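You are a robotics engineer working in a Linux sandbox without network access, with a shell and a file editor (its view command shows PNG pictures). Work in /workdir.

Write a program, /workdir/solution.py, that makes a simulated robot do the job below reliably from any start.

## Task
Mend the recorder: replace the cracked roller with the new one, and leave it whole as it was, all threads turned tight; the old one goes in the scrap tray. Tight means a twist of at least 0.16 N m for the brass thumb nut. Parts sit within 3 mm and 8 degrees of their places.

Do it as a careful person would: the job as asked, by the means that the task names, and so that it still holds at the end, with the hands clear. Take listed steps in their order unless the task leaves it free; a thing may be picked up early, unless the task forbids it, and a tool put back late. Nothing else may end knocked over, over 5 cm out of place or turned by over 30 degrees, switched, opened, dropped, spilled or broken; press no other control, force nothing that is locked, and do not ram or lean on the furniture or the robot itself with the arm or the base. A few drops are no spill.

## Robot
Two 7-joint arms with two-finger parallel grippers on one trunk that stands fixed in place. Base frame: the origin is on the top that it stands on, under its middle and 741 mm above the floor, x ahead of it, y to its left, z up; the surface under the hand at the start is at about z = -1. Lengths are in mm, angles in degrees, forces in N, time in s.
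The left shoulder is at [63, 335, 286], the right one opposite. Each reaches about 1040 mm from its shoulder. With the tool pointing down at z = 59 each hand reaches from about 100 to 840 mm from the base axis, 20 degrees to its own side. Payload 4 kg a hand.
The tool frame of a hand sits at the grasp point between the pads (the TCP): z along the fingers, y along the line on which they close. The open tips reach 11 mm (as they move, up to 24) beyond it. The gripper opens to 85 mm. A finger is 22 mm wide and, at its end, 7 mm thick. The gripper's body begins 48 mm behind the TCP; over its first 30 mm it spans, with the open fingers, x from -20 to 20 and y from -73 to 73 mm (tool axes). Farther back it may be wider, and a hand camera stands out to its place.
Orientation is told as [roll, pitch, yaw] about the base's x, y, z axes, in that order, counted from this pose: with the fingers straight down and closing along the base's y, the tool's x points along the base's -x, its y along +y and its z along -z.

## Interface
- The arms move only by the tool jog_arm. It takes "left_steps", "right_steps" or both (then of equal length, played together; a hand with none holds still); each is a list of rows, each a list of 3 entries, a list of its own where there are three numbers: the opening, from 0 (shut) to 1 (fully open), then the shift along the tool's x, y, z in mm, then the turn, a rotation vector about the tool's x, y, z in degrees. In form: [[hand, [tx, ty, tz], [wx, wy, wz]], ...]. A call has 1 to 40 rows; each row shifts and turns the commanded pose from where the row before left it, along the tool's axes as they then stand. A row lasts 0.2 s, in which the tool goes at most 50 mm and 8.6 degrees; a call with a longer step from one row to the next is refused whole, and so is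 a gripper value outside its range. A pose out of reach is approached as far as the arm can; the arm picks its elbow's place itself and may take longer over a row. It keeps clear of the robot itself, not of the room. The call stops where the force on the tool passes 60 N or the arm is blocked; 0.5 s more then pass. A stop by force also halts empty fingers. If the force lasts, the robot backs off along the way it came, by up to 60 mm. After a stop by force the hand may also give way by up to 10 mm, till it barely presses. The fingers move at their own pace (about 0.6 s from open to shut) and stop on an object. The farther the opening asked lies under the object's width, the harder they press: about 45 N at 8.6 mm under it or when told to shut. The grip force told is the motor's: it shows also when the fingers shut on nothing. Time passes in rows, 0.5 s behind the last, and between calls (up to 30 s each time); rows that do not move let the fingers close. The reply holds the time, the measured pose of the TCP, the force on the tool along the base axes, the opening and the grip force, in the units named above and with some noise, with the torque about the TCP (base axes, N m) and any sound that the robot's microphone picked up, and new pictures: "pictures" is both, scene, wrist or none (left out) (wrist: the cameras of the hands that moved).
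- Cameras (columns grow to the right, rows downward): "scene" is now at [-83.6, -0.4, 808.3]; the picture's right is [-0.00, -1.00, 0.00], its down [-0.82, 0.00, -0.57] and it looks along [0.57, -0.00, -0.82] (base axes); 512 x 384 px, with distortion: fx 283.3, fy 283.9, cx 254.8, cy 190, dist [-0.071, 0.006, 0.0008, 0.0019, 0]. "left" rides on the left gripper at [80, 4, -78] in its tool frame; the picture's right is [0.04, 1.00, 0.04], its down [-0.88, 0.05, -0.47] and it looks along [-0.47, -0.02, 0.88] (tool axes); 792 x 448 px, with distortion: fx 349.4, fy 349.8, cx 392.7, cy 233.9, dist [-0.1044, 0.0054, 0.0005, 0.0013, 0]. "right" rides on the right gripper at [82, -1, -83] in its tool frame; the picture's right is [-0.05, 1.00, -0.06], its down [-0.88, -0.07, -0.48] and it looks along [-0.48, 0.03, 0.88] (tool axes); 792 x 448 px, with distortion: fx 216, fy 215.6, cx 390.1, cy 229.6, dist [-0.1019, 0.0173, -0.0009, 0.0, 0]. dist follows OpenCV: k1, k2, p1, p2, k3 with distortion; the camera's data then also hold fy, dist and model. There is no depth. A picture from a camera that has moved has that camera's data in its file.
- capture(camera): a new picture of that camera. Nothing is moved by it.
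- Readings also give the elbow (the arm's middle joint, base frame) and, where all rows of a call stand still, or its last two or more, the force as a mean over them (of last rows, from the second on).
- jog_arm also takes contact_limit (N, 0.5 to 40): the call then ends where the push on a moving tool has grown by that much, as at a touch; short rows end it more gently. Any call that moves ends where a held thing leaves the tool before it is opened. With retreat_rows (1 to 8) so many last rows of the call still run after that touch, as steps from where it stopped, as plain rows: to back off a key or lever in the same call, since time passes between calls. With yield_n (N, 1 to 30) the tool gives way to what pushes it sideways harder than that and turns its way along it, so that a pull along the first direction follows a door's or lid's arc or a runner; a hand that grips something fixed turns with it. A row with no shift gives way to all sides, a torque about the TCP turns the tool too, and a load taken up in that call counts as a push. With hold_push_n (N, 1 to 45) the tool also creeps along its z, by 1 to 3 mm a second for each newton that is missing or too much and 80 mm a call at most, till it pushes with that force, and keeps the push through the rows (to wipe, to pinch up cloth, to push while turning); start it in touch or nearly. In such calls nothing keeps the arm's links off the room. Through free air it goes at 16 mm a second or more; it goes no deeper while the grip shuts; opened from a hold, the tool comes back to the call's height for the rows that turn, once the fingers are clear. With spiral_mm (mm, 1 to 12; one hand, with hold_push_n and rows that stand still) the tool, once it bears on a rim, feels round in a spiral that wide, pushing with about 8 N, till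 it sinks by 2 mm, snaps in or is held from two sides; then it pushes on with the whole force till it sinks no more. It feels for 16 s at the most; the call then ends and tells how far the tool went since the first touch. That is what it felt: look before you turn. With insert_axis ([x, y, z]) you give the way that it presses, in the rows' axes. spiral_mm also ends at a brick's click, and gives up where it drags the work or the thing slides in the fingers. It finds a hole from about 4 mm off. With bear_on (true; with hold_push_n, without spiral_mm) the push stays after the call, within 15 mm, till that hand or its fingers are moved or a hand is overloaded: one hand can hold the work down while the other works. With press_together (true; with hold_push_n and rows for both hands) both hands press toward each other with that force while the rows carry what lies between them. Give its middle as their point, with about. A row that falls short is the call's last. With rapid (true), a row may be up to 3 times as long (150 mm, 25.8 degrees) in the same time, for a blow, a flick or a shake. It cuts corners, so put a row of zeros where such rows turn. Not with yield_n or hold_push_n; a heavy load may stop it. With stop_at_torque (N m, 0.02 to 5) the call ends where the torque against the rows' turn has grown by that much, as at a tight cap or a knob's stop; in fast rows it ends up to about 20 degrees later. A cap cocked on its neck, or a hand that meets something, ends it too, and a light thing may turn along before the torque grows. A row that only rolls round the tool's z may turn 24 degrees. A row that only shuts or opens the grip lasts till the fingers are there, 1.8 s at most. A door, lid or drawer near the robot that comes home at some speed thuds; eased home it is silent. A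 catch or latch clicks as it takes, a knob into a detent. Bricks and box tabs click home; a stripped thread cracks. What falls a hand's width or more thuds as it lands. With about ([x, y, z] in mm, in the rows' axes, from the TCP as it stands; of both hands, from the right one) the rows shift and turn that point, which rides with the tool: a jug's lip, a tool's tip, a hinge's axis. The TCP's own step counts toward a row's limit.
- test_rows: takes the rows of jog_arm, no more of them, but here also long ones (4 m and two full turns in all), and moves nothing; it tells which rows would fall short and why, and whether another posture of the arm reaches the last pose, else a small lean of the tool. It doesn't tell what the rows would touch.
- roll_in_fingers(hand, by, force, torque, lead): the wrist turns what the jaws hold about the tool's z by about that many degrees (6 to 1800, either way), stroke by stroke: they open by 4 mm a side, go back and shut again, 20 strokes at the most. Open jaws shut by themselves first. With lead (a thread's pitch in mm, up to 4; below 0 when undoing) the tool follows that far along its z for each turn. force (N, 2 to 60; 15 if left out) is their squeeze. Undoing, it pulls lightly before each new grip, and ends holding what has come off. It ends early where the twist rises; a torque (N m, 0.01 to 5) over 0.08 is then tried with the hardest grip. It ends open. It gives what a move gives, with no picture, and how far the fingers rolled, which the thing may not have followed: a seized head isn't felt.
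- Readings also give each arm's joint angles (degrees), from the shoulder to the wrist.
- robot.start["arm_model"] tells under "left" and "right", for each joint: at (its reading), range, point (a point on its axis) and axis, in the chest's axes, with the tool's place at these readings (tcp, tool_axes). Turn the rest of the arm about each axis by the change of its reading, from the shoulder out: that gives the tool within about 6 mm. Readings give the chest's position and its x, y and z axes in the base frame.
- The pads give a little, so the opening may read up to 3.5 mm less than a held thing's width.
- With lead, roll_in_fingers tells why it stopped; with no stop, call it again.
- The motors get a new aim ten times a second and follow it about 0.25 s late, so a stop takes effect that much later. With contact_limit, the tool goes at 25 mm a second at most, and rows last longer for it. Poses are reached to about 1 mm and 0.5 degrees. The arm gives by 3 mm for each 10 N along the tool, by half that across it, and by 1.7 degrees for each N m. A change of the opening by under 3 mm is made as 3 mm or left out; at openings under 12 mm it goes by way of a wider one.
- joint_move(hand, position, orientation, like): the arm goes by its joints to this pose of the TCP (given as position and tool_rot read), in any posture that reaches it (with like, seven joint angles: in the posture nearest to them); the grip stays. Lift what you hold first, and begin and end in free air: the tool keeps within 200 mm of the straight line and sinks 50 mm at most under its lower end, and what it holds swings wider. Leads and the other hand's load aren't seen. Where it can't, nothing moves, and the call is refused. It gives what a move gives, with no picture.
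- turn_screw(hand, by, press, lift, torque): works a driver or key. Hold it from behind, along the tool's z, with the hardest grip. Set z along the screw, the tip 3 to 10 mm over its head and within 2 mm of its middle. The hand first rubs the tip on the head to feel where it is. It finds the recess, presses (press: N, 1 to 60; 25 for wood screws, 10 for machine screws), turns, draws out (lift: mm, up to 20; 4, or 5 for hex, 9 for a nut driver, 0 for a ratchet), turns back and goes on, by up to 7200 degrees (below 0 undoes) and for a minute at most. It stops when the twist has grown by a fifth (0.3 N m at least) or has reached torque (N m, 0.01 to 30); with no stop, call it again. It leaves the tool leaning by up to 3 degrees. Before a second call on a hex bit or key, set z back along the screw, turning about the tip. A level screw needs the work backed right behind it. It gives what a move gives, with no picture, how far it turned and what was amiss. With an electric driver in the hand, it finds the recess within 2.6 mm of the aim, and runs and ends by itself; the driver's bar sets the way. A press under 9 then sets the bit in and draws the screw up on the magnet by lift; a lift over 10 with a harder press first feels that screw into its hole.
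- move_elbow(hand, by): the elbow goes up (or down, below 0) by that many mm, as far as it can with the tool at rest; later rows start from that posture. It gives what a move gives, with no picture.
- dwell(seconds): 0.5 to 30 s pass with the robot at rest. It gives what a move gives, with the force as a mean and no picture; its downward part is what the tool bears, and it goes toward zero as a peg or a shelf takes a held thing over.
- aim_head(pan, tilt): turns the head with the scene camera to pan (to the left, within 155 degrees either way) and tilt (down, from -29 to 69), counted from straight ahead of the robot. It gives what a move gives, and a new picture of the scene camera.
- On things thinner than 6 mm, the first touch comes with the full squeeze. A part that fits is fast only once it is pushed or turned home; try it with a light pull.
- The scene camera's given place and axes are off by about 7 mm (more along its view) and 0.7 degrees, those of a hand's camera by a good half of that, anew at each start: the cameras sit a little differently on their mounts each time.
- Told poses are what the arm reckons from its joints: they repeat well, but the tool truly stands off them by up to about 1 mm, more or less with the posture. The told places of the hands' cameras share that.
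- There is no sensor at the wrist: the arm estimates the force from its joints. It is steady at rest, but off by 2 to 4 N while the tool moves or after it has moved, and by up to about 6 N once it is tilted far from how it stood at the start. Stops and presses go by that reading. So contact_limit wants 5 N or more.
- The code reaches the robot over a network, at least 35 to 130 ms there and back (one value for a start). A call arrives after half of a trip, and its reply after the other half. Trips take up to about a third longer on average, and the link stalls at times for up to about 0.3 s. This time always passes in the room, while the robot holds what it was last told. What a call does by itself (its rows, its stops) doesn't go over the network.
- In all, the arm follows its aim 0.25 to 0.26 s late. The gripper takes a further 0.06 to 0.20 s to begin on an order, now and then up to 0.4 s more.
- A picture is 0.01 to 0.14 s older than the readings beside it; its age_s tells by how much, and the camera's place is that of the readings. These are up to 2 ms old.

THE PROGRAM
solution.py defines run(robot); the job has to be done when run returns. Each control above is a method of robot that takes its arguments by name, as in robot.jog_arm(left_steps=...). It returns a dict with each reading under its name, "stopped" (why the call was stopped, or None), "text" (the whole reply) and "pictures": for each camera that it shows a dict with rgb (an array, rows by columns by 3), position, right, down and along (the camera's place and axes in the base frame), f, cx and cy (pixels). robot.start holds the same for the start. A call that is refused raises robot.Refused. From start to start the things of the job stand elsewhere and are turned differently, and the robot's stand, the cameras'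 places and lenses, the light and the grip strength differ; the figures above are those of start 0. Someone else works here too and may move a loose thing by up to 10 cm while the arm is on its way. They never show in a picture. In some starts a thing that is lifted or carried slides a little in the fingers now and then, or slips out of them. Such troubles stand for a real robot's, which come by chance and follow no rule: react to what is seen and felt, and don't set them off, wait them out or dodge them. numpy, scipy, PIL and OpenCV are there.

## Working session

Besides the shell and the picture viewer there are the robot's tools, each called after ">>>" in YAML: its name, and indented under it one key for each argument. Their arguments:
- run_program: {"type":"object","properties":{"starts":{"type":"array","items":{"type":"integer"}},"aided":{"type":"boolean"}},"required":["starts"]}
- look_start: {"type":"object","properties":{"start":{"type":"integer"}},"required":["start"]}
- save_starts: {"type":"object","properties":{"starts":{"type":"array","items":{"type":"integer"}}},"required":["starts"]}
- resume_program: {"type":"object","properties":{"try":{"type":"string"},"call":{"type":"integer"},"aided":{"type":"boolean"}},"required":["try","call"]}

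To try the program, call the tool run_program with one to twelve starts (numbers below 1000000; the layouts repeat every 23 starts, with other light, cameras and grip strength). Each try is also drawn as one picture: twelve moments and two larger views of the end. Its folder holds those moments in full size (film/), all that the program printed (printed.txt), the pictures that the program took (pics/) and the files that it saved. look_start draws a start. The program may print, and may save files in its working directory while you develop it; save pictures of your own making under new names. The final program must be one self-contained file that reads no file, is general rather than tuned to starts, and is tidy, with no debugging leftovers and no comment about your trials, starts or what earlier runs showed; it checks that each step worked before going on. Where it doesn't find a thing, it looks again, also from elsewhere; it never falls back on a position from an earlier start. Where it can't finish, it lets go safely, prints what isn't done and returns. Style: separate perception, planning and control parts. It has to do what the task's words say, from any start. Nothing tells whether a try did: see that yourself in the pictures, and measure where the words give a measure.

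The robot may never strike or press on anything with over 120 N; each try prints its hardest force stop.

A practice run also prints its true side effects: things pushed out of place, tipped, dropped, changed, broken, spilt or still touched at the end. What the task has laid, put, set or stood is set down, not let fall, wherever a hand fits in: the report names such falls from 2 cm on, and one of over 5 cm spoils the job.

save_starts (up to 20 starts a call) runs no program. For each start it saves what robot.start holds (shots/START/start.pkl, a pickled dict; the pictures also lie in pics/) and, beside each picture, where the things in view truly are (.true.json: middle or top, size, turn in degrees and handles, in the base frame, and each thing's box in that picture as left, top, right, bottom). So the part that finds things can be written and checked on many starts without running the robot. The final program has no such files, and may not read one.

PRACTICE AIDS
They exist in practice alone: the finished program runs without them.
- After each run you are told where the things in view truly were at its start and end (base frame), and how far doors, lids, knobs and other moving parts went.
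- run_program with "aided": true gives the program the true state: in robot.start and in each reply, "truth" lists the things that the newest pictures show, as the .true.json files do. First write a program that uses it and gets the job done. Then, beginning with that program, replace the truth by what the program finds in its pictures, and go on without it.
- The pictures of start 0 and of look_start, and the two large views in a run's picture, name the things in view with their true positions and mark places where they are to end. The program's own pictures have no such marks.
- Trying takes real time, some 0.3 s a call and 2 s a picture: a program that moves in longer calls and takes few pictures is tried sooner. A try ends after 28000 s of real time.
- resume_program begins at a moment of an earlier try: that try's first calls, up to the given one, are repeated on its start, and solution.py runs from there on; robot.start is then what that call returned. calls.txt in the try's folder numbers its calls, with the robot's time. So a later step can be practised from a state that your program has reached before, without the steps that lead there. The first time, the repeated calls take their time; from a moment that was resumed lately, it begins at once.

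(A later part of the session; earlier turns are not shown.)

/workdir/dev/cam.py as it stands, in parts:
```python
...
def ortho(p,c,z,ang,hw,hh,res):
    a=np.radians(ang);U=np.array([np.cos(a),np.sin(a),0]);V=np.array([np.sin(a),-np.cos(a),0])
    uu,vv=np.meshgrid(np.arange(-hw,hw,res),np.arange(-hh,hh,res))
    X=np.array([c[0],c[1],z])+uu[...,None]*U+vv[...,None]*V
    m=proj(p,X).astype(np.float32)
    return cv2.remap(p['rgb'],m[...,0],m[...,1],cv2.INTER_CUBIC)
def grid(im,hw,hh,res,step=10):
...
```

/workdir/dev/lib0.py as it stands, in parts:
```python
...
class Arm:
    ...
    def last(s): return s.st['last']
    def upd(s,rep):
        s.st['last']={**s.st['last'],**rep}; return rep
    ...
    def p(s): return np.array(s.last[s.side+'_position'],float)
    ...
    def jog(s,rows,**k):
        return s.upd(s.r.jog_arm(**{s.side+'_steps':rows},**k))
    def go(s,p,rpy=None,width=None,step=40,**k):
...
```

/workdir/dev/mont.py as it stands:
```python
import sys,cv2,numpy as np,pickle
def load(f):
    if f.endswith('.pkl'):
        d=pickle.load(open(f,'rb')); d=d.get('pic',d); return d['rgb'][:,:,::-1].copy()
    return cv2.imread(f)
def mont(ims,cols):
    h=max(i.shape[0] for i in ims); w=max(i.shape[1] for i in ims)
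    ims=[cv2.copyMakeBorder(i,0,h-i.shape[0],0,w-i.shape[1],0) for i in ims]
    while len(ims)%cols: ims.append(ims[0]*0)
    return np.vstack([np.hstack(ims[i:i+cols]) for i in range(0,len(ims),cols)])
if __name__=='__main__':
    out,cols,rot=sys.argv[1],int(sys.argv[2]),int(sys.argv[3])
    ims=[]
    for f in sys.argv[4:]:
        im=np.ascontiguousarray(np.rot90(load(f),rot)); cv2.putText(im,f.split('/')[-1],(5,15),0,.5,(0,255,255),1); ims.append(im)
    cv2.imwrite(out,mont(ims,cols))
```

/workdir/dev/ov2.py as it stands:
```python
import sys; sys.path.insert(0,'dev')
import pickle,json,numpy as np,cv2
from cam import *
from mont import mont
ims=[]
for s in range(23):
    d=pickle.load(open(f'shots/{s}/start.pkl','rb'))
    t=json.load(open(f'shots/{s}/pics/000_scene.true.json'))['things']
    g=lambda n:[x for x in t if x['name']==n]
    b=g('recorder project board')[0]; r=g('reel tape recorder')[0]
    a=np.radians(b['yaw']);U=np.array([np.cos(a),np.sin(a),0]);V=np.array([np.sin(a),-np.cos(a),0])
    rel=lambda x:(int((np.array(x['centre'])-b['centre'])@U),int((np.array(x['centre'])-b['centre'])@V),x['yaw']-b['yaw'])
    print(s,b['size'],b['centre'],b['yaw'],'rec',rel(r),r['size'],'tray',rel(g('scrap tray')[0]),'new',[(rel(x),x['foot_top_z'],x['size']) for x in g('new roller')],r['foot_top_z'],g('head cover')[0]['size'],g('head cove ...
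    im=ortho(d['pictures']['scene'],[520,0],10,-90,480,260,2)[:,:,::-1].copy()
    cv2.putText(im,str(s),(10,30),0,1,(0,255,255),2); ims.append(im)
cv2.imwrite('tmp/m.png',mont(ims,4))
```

View /workdir/tmp/m.png

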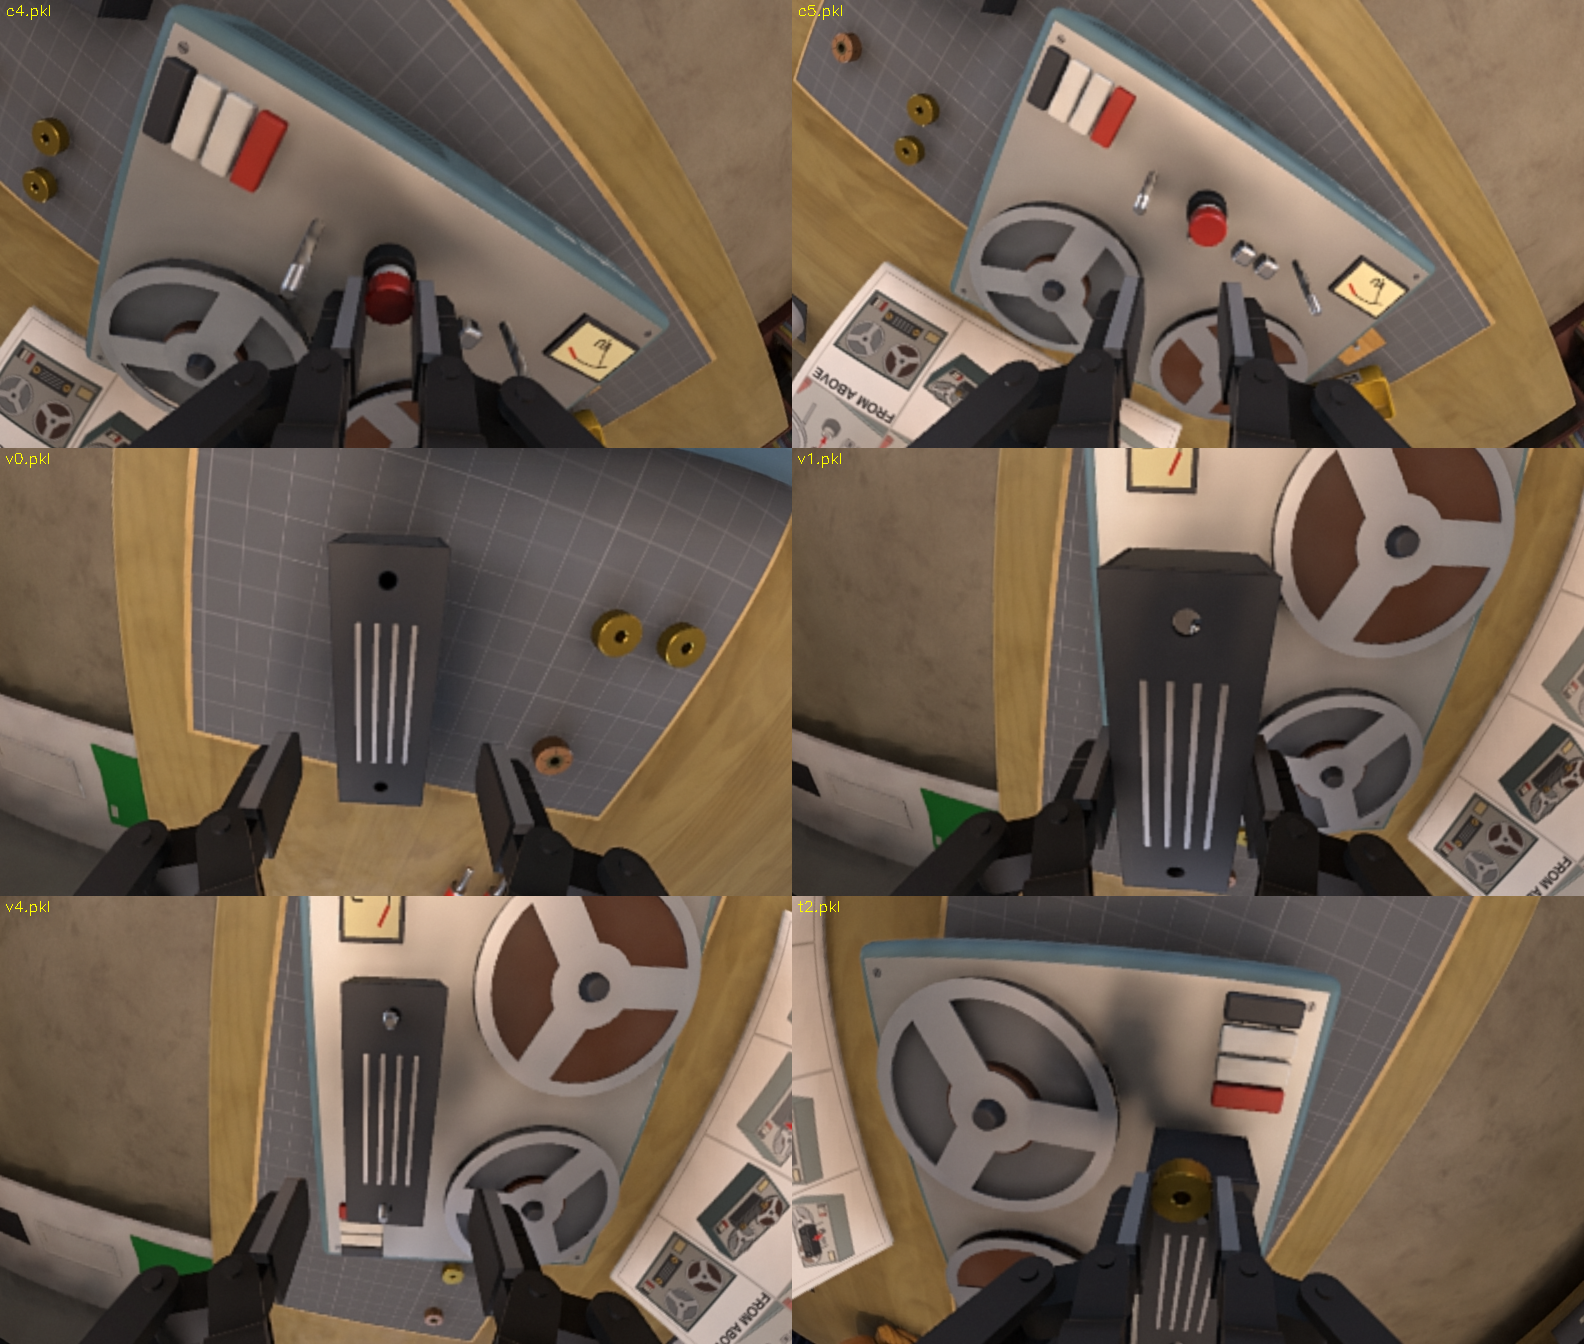

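```bash
cd /workdir && sed -i "s/    g=lambda n/    for c in('left','right'): t+=json.load(open(f'shots\/{s}\/pics\/000_{c}.true.json'))['things']\n    g=lambda n/; s/b=g('recorder project board')\[0\]/b=(g('recorder project board')+g('reel tape recorder'))[0]/; s/for x in g('new roller')\]/for x in g('new roller')[:1]]/" dev/ov2.py && python dev/ov2.py | tail -11
```

```text
12 [296.0, 227.0, 125.0] [511.0, 6.0, 66.0] 83.0 rec (0, 0, 0.0) [296.0, 227.0, 125.0] tray (-226, -44, -188.0) new [((-250, 46, -252.0), [4.0, 16.0], [24.0, 24.0, 12.0])] [4.0, 129.0] [138.0, 47.0, 41.0] [78.0, 119.0] [24.0, 22.0, 13.0]
13 [648.0, 296.0, 24.0] [517.0, 59.0, 9.0] 95.0 rec (15, -20, -1.0) [278.0, 213.0, 118.0] tray (-321, 61, 63.0) new [((-219, 91, -139.0), [9.0, 20.0], [22.0, 22.0, 11.0])] [9.0, 126.0] [130.0, 44.0, 39.0] [78.0, 117.0] [22.0, 21.0, 12.0]
14 [660.0, 302.0, 25.0] [494.0, 72.0, 11.0] 97.0 rec (-14, -6, 12.0) [283.0, 217.0, 120.0] tray (-311, -1, -129.0) new [((-196, 9, -119.0), [9.0, 28.0], [23.0, 23.0, 11.0])] [10.0, 130.0] [132.0, 45.0, 40.0] [81.0, 121.0] [23.0, 22.0, 12.0]
15 [675.0, 309.0, 25.0] [500.0, 0.0, 12.0] 88.0 rec (-3, -42, -1.0) [289.0, 222.0, 122.0] tray (-221, -57, 86.0) new [((-86, 137, -255.0), [11.0, 23.0], [23.0, 23.0, 12.0])] [11.0, 133.0] [135.0, 46.0, 41.0] [83.0, 124.0] [23.0, 22.0, 13.0]
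16 [695.0, 318.0, 26.0] [514.0, -53.0, 9.0] 93.0 rec (15, -35, -6.0) [298.0, 228.0, 126.0] tray (-243, -83, -52.0) new [((-279, 34, 10.0), [8.0, 27.0], [24.0, 24.0, 12.0])] [8.0, 134.0] [139.0, 48.0, 42.0] [83.0, 124.0] [24.0, 23.0, 13.0]
17 [665.0, 304.0, 25.0] [521.0, -41.0, 6.0] 86.0 rec (-13, -8, 4.0) [285.0, 219.0, 121.0] tray (-231, -92, -180.0) new [((-182, 95, -99.0), [5.0, 17.0], [23.0, 23.0, 11.0])] [5.0, 126.0] [133.0, 46.0, 40.0] [76.0, 116.0] [23.0, 22.0, 12.0]
18 [291.0, 223.0, 123.0] [550.0, 160.0, 72.0] 86.0 rec (0, 0, 0.0) [291.0, 223.0, 123.0] tray (-309, -22, -64.0) new [] [10.0, 134.0] [136.0, 47.0, 41.0] [83.0, 124.0] [23.0, 22.0, 13.0]
19 [287.0, 220.0, 121.0] [517.0, 156.0, 69.0] 78.0 rec (0, 0, 0.0) [287.0, 220.0, 121.0] tray (-301, 95, 82.0) new [((-206, 156, 17.0), [9.0, 20.0], [23.0, 23.0, 11.0])] [9.0, 130.0] [134.0, 46.0, 40.0] [80.0, 121.0] [23.0, 22.0, 12.0]
20 [677.0, 310.0, 25.0] [509.0, -66.0, 5.0] 85.0 rec (1, -31, -6.0) [290.0, 223.0, 123.0] tray (-266, -74, -223.0) new [((-179, 91, -77.0), [4.0, 15.0], [23.0, 23.0, 12.0])] [4.0, 127.0] [135.0, 46.0, 41.0] [76.0, 117.0] [23.0, 22.0, 13.0]
21 [686.0, 314.0, 25.0] [507.0, -31.0, 5.0] 88.0 rec (-23, -33, 7.0) [294.0, 225.0, 125.0] tray (-286, -64, 7.0) new [((-189, 122, -128.0), [4.0, 15.0], [24.0, 24.0, 12.0])] [4.0, 128.0] [137.0, 47.0, 41.0] [77.0, 118.0] [24.0, 22.0, 13.0]
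22 [693.0, 317.0, 26.0] [520.0, -40.0, 12.0] 86.0 rec (6, -11, -11.0) [297.0, 228.0, 126.0] tray (-223, -101, -92.0) new [] [11.0, 137.0] [139.0, 47.0, 42.0] [85.0, 127.0] [24.0, 23.0, 13.0]
```

View /workdir/tmp/m.png

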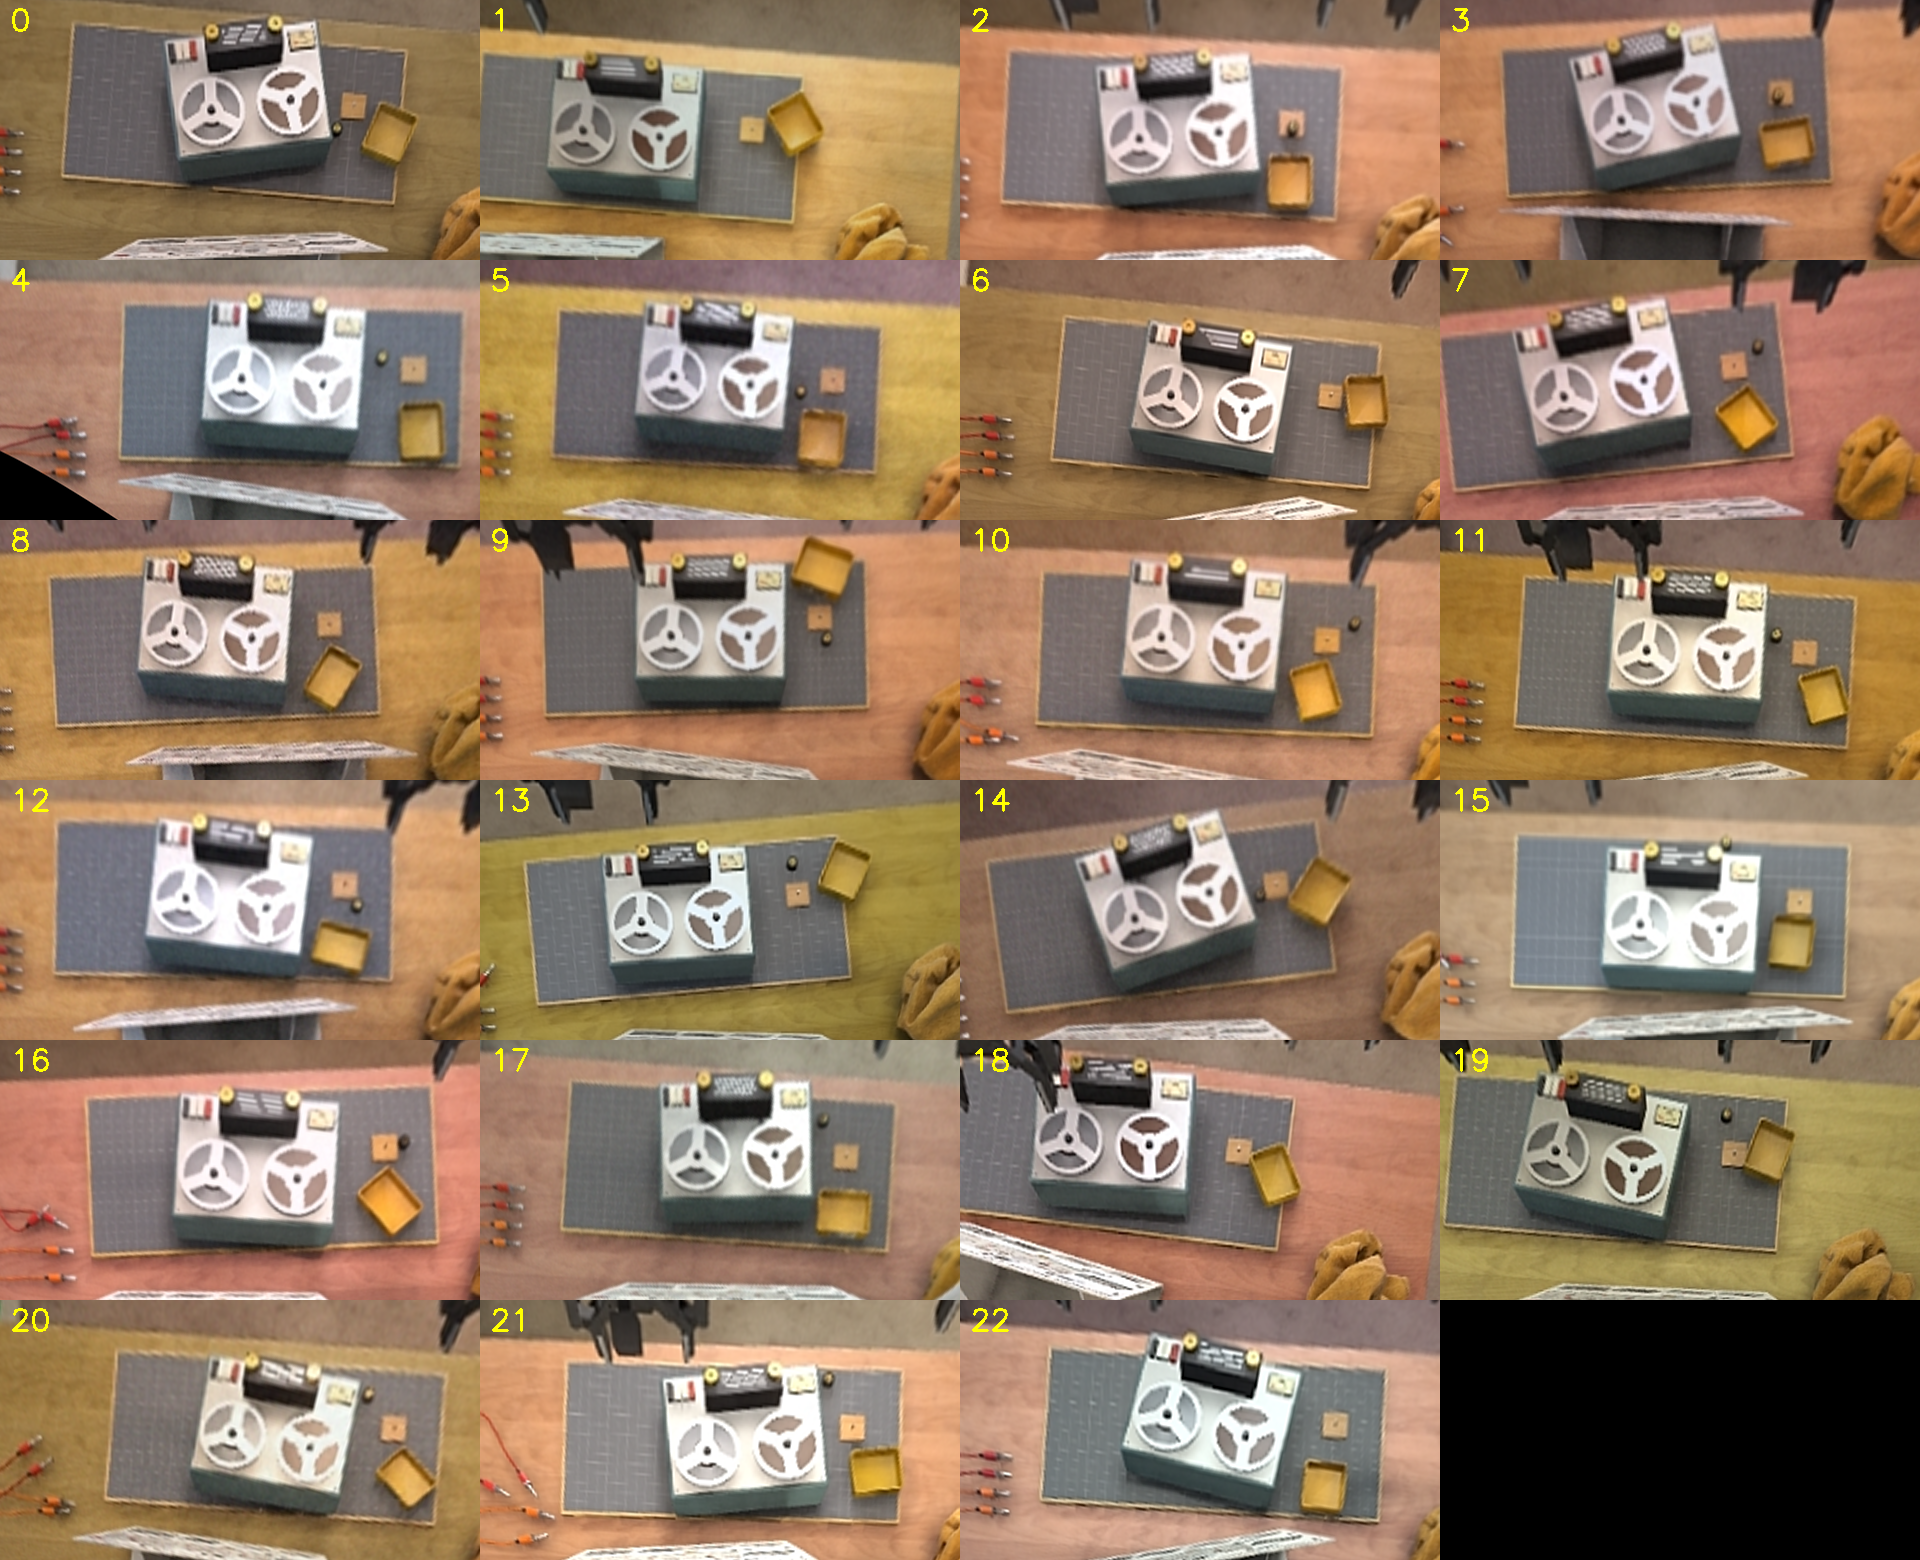

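```bash
cd /workdir && cat dev/lib0.py > solution.py && cat >> solution.py <<'EOF'
def run(robot):
    st={'last':robot.start}
    L=Arm(robot,'left',st)
    L.go([579,0,260],[0,0,217]); L.upd(robot.move_elbow(hand='left',by=200))
    R=L.R.copy(); cmd=L.p.copy()
    def mv(d,n=1,**k):
        nonlocal cmd
        t0=L.last['time_s']
        cmd=cmd+d; L.jog([[L.open,(R.T@np.array(d,float)/n).tolist(),[0,0,0]]]*n,**k); print(d,np.round(L.p-cmd,1),L.last['left_tool_rot'],L.last['left_wrist_force'],round(L.last['time_s']-t0,1))
    for i in range(3): mv([0,0,0])
    for i in range(5): mv([0,0,-3])
    for i in range(3): mv([0,0,-0.3])
    for i in range(3): mv([0,0,3])
    for i in range(4): mv([0.3,0,0])
    for i in range(4): mv([0,0.3,0])
    for i in range(3): mv([0,0,-10],n=2)
    for i in range(3): mv([0,0,-10],n=10,contact_limit=6)
    mv([0,0,0],n=5)
    L.upd(robot.dwell(seconds=2)); print(L.p-cmd)
EOF
```

```text
(no output)
```

>>> resume_program:
  try: "runs/024_start0"
  call: 365
  aided: true

```text
start 0: the program ran to its end; ended at 919 s after 32 calls; force stops 0; side effects: none; picture: runs/026_start0/film.png
truly, at the start (base frame, mm): new roller middle [497.0, -197.0, 16.0], turned -45.0 degrees; head cover middle [579.0, -16.0, 100.0], turned 97.0 degrees; brass thumb nut middle [586.0, -68.0, 126.0], turned 97.0 degrees; brass thumb nut middle [573.0, 36.0, 126.0], turned 97.0 degrees; reel scrap top [483.0, -296.0, 14.0], turned 156.0 degrees; recorder leaflet middle [209.0, -10.0, 124.0], turned 92.0 degrees; reel tape recorder middle [522.0, -23.0, 70.0], turned 97.0 degrees; scrap tray middle [483.0, -296.0, 21.0], turned 156.0 degrees; tour t-shirt middle [275.0, -465.0, 34.0], its own corners (two of the hem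, then the upper outer ends) [[255.0, -403.0, 0.0], [298.0, -457.0, 0.0], [255.0, -569.0, 0.0], [234.0, -485.0, 0.0]], the middle of its top edge [251.0, -478.0, 75.0], 17% lying open; recorder project board middle [535.0, 1.0, 11.0], turned 85.0 degrees
truly, at the end (base frame, mm): head cover middle [579.0, -16.0, 100.0], turned 97.0 degrees; brass thumb nut middle [441.0, 197.0, 16.0], turned -30.0 degrees; brass thumb nut middle [573.0, 35.0, 126.0], turned -65.0 degrees; cracked roller middle [483.0, 280.0, 16.0], turned 60.0 degrees; reel scrap top [483.0, -296.0, 14.0], turned 156.0 degrees; reel tape recorder middle [522.0, -24.0, 70.0], turned 97.0 degrees; recorder project board middle [535.0, 0.0, 11.0], turned 85.0 degrees; tour t-shirt middle [275.0, -465.0, 34.0], its own corners (two of the hem, then the upper outer ends) [[255.0, -403.0, 0.0], [298.0, -457.0, 0.0], [255.0, -569.0, 0.0], [234.0, -485.0, 0.0]], the middle of its top edge [251.0, -478.0, 75.0], 17% lying open; scrap tray middle [483.0, -296.0, 21.0], turned 156.0 degrees; recorder leaflet middle [209.0, -10.0, 124.0], turned 92.0 degrees
[0, 0, 0] [0. 0. 0.] [0.0, 0.0, -142.8] [0.1, -1.3, 0.5] 0.8
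[0, 0, 0] [ 0.   0.  -0.1] [0.0, 0.0, -142.8] [0.1, -1.3, 0.4] 0.8
[0, 0, 0] [ 0.   0.  -0.1] [0.0, 0.0, -142.8] [0.1, -1.2, 0.5] 0.8
[0, 0, -3] [ 0.1 -0.1  0. ] [0.0, 0.0, -142.8] [0.2, -0.4, 0.9] 0.8
[0, 0, -3] [-0.1  0.  -0.3] [0.0, 0.0, -142.8] [0.6, -0.8, 0.8] 0.8
[0, 0, -3] [0.3 0.  0.3] [0.0, 0.0, -142.8] [0.1, -0.8, 0.8] 0.9
[0, 0, -3] [ 0.3  0.1 -0. ] [0.0, 0.0, -142.8] [0.5, -0.6, 0.6] 0.8
[0, 0, -3] [ 0.2  0.  -0.1] [0.0, 0.0, -142.8] [0.6, -0.7, -0.3] 0.8
[0, 0, -0.3] [0.2 0.  0.4] [0.0, 0.0, -142.8] [0.6, -0.8, -0.3] 0.8
[0, 0, -0.3] [0.2 0.  0.7] [0.0, 0.0, -142.8] [0.6, -0.7, -0.3] 0.8
[0, 0, -0.3] [ 0.1  0.1 -0.3] [0.0, 0.0, -142.8] [0.3, -0.5, -0.3] 0.8
[0, 0, 3] [ 0.4  0.1 -0.2] [0.0, 0.1, -142.7] [0.5, -0.6, -0.3] 0.8
[0, 0, 3] [ 0.1  0.1 -0.2] [0.0, 0.1, -142.7] [0.8, -0.8, -0.4] 0.8
[0, 0, 3] [0.3 0.1 0.2] [0.0, 0.1, -142.7] [0.7, -0.7, -0.3] 0.8
[0.3, 0, 0] [-0.1  0.   0.1] [0.0, 0.0, -142.8] [0.7, -0.8, -0.3] 0.8
[0.3, 0, 0] [-0.4  0.   0.2] [0.0, 0.0, -142.8] [0.7, -0.8, -0.3] 0.8
[0.3, 0, 0] [0.3 0.1 0.1] [0.0, 0.0, -142.7] [0.7, -0.7, -0.3] 0.8
[0.3, 0, 0] [-0.1  0.1  0. ] [0.0, 0.0, -142.8] [0.7, -0.7, -0.3] 0.8
[0, 0.3, 0] [-0.1 -0.2  0.1] [0.0, 0.0, -142.8] [0.6, -0.6, -0.3] 0.8
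[0, 0.3, 0] [-0.1 -0.5  0. ] [0.0, 0.0, -142.8] [0.8, -0.6, -0.3] 0.8
[0, 0.3, 0] [-0.3  0.   0. ] [0.0, 0.0, -142.7] [0.6, -0.5, -0.3] 0.8
[0, 0.3, 0] [-0.3 -0.4  0.3] [0.0, 0.0, -142.8] [0.6, -0.5, -0.2] 0.8
[0, 0, -10] [-0.1 -0.3  0.1] [0.0, 0.0, -142.8] [0.1, -0.9, 0.9] 1.0
[0, 0, -10] [ 0.2 -0.3  0.4] [0.0, 0.0, -142.8] [0.6, -0.4, 1.0] 1.0
[0, 0, -10] [0.2 0.  0.2] [0.0, 0.0, -142.8] [1.2, -0.4, 1.3] 1.1
[0, 0, -10] [ 0.4 -0.1  0. ] [0.0, 0.0, -142.8] [0.7, -0.4, 1.1] 2.7
[0, 0, -10] [0.5 0.2 0.2] [0.0, 0.0, -142.7] [0.5, -0.2, 0.8] 2.6
[0, 0, -10] [0.2 0.1 0. ] [0.0, 0.0, -142.7] [0.5, 0.2, 1.2] 2.6
[0, 0, 0] [0.1 0.1 0.2] [0.0, 0.1, -142.7] [0.5, 0.1, 1.3] 1.6
[0.1 0.1 0.2]
```

```bash
cd /workdir && ls runs/00[4-9]_start0/*.pkl runs/010_start0/*.pkl | tr '\n' ' '; cat > tmp/a.py <<'EOF'
import sys; sys.path.insert(0,'dev')
from cam import *
from mont import mont
import glob
for f in sorted(glob.glob('runs/00[456]_start0/*.pkl')):
    try: print(f,np.round(L(f)['position']))
    except Exception as e: print(f,e)
p=L('runs/024_start0/v4.pkl'); q=L('runs/023_start0/c5.pkl')
ims=[grid(ortho(q,[579.5,-16.5],82,97,150,170,0.35),150,170,0.35)[:660],grid(ortho(p,[579.5,-16.5],92,97,150,170,0.35),150,170,0.35)[:660],grid(ortho(p,[579.5,-16.5],120,97,75,35,0.175),75,35,0.175,5),grid(ortho(L('runs/022_start0/v0.pkl'),[596,237],49.5,97,75,35,0.175),75,35,0.175,5)]
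cv2.imwrite('tmp/m.png',mont(ims,2))
EOF
python tmp/a.py
```

```text
runs/004_start0/cov0.pkl runs/004_start0/cov1.pkl runs/004_start0/cov2.pkl runs/004_start0/leaf0.pkl runs/004_start0/leaf1.pkl runs/004_start0/leaf2.pkl runs/004_start0/rol0.pkl runs/004_start0/rol1.pkl runs/005_start0/a.pkl runs/005_start0/l-140.pkl runs/005_start0/l-50.pkl runs/005_start0/l130.pkl runs/005_start0/l40.pkl runs/005_start0/u-140.pkl runs/005_start0/u-50.pkl runs/005_start0/u130.pkl runs/005_start0/u40.pkl runs/006_start0/n0.pkl runs/006_start0/n1.pkl runs/006_start0/n2.pkl runs/006_start0/w0.pkl runs/006_start0/w14.pkl runs/006_start0/w22.pkl runs/006_start0/w32.pkl runs/006_start0/w45.pkl runs/006_start0/w60.pkl runs/006_start0/w85.pkl runs/008_start0/n0.pkl runs/008_start0/n1.pkl runs/008_start0/up.pkl runs/009_start0/c0.pkl runs/009_start0/c1.pkl runs/009_start0/c2.pkl runs/009_start0/p0.pkl runs/009_start0/p1.pkl runs/009_start0/s0.pkl runs/009_start0/s1.pkl runs/009_start0/s2.pkl runs/009_start0/s3.pkl runs/010_start0/c0.pkl runs/010_start0/c1.pkl runs/010_start0/c2.pkl runs/010_start0/s0.pkl runs/010_start0/s1.pkl runs/010_start0/s2.pkl runs/010_start0/s3.pkl runs/004_start0/cov0.pkl [498. -22. 269.]
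runs/004_start0/cov1.pkl [532. -17. 275.]
runs/004_start0/cov2.pkl [586. -97. 248.]
runs/004_start0/leaf0.pkl [391.  43. 469.]
runs/004_start0/leaf1.pkl [393.  46. 464.]
runs/004_start0/leaf2.pkl [395.  42. 460.]
runs/004_start0/rol0.pkl [ 438. -233.  223.]
runs/004_start0/rol1.pkl [ 433. -232.  187.]
runs/005_start0/a.pkl [437.  -6. 289.]
runs/005_start0/l-140.pkl [ 434. -146.  166.]
runs/005_start0/l-50.pkl [432. -54. 168.]
runs/005_start0/l130.pkl [433. 124. 167.]
runs/005_start0/l40.pkl [433.  35. 166.]
runs/005_start0/u-140.pkl [ 421. -145.  208.]
runs/005_start0/u-50.pkl [422. -56. 208.]
runs/005_start0/u130.pkl [421. 124. 207.]
runs/005_start0/u40.pkl [421.  33. 208.]
runs/006_start0/n0.pkl [578. -44. 226.]
runs/006_start0/n1.pkl [578. -44. 226.]
runs/006_start0/n2.pkl [499.  72. 227.]
runs/006_start0/w0.pkl [458. 233. 121.]
runs/006_start0/w14.pkl [460. 234. 122.]
runs/006_start0/w22.pkl [458. 235. 121.]
runs/006_start0/w32.pkl [459. 234. 120.]
runs/006_start0/w45.pkl [458. 233. 121.]
runs/006_start0/w60.pkl [459. 234. 121.]
runs/006_start0/w85.pkl [460. 234. 121.]
```

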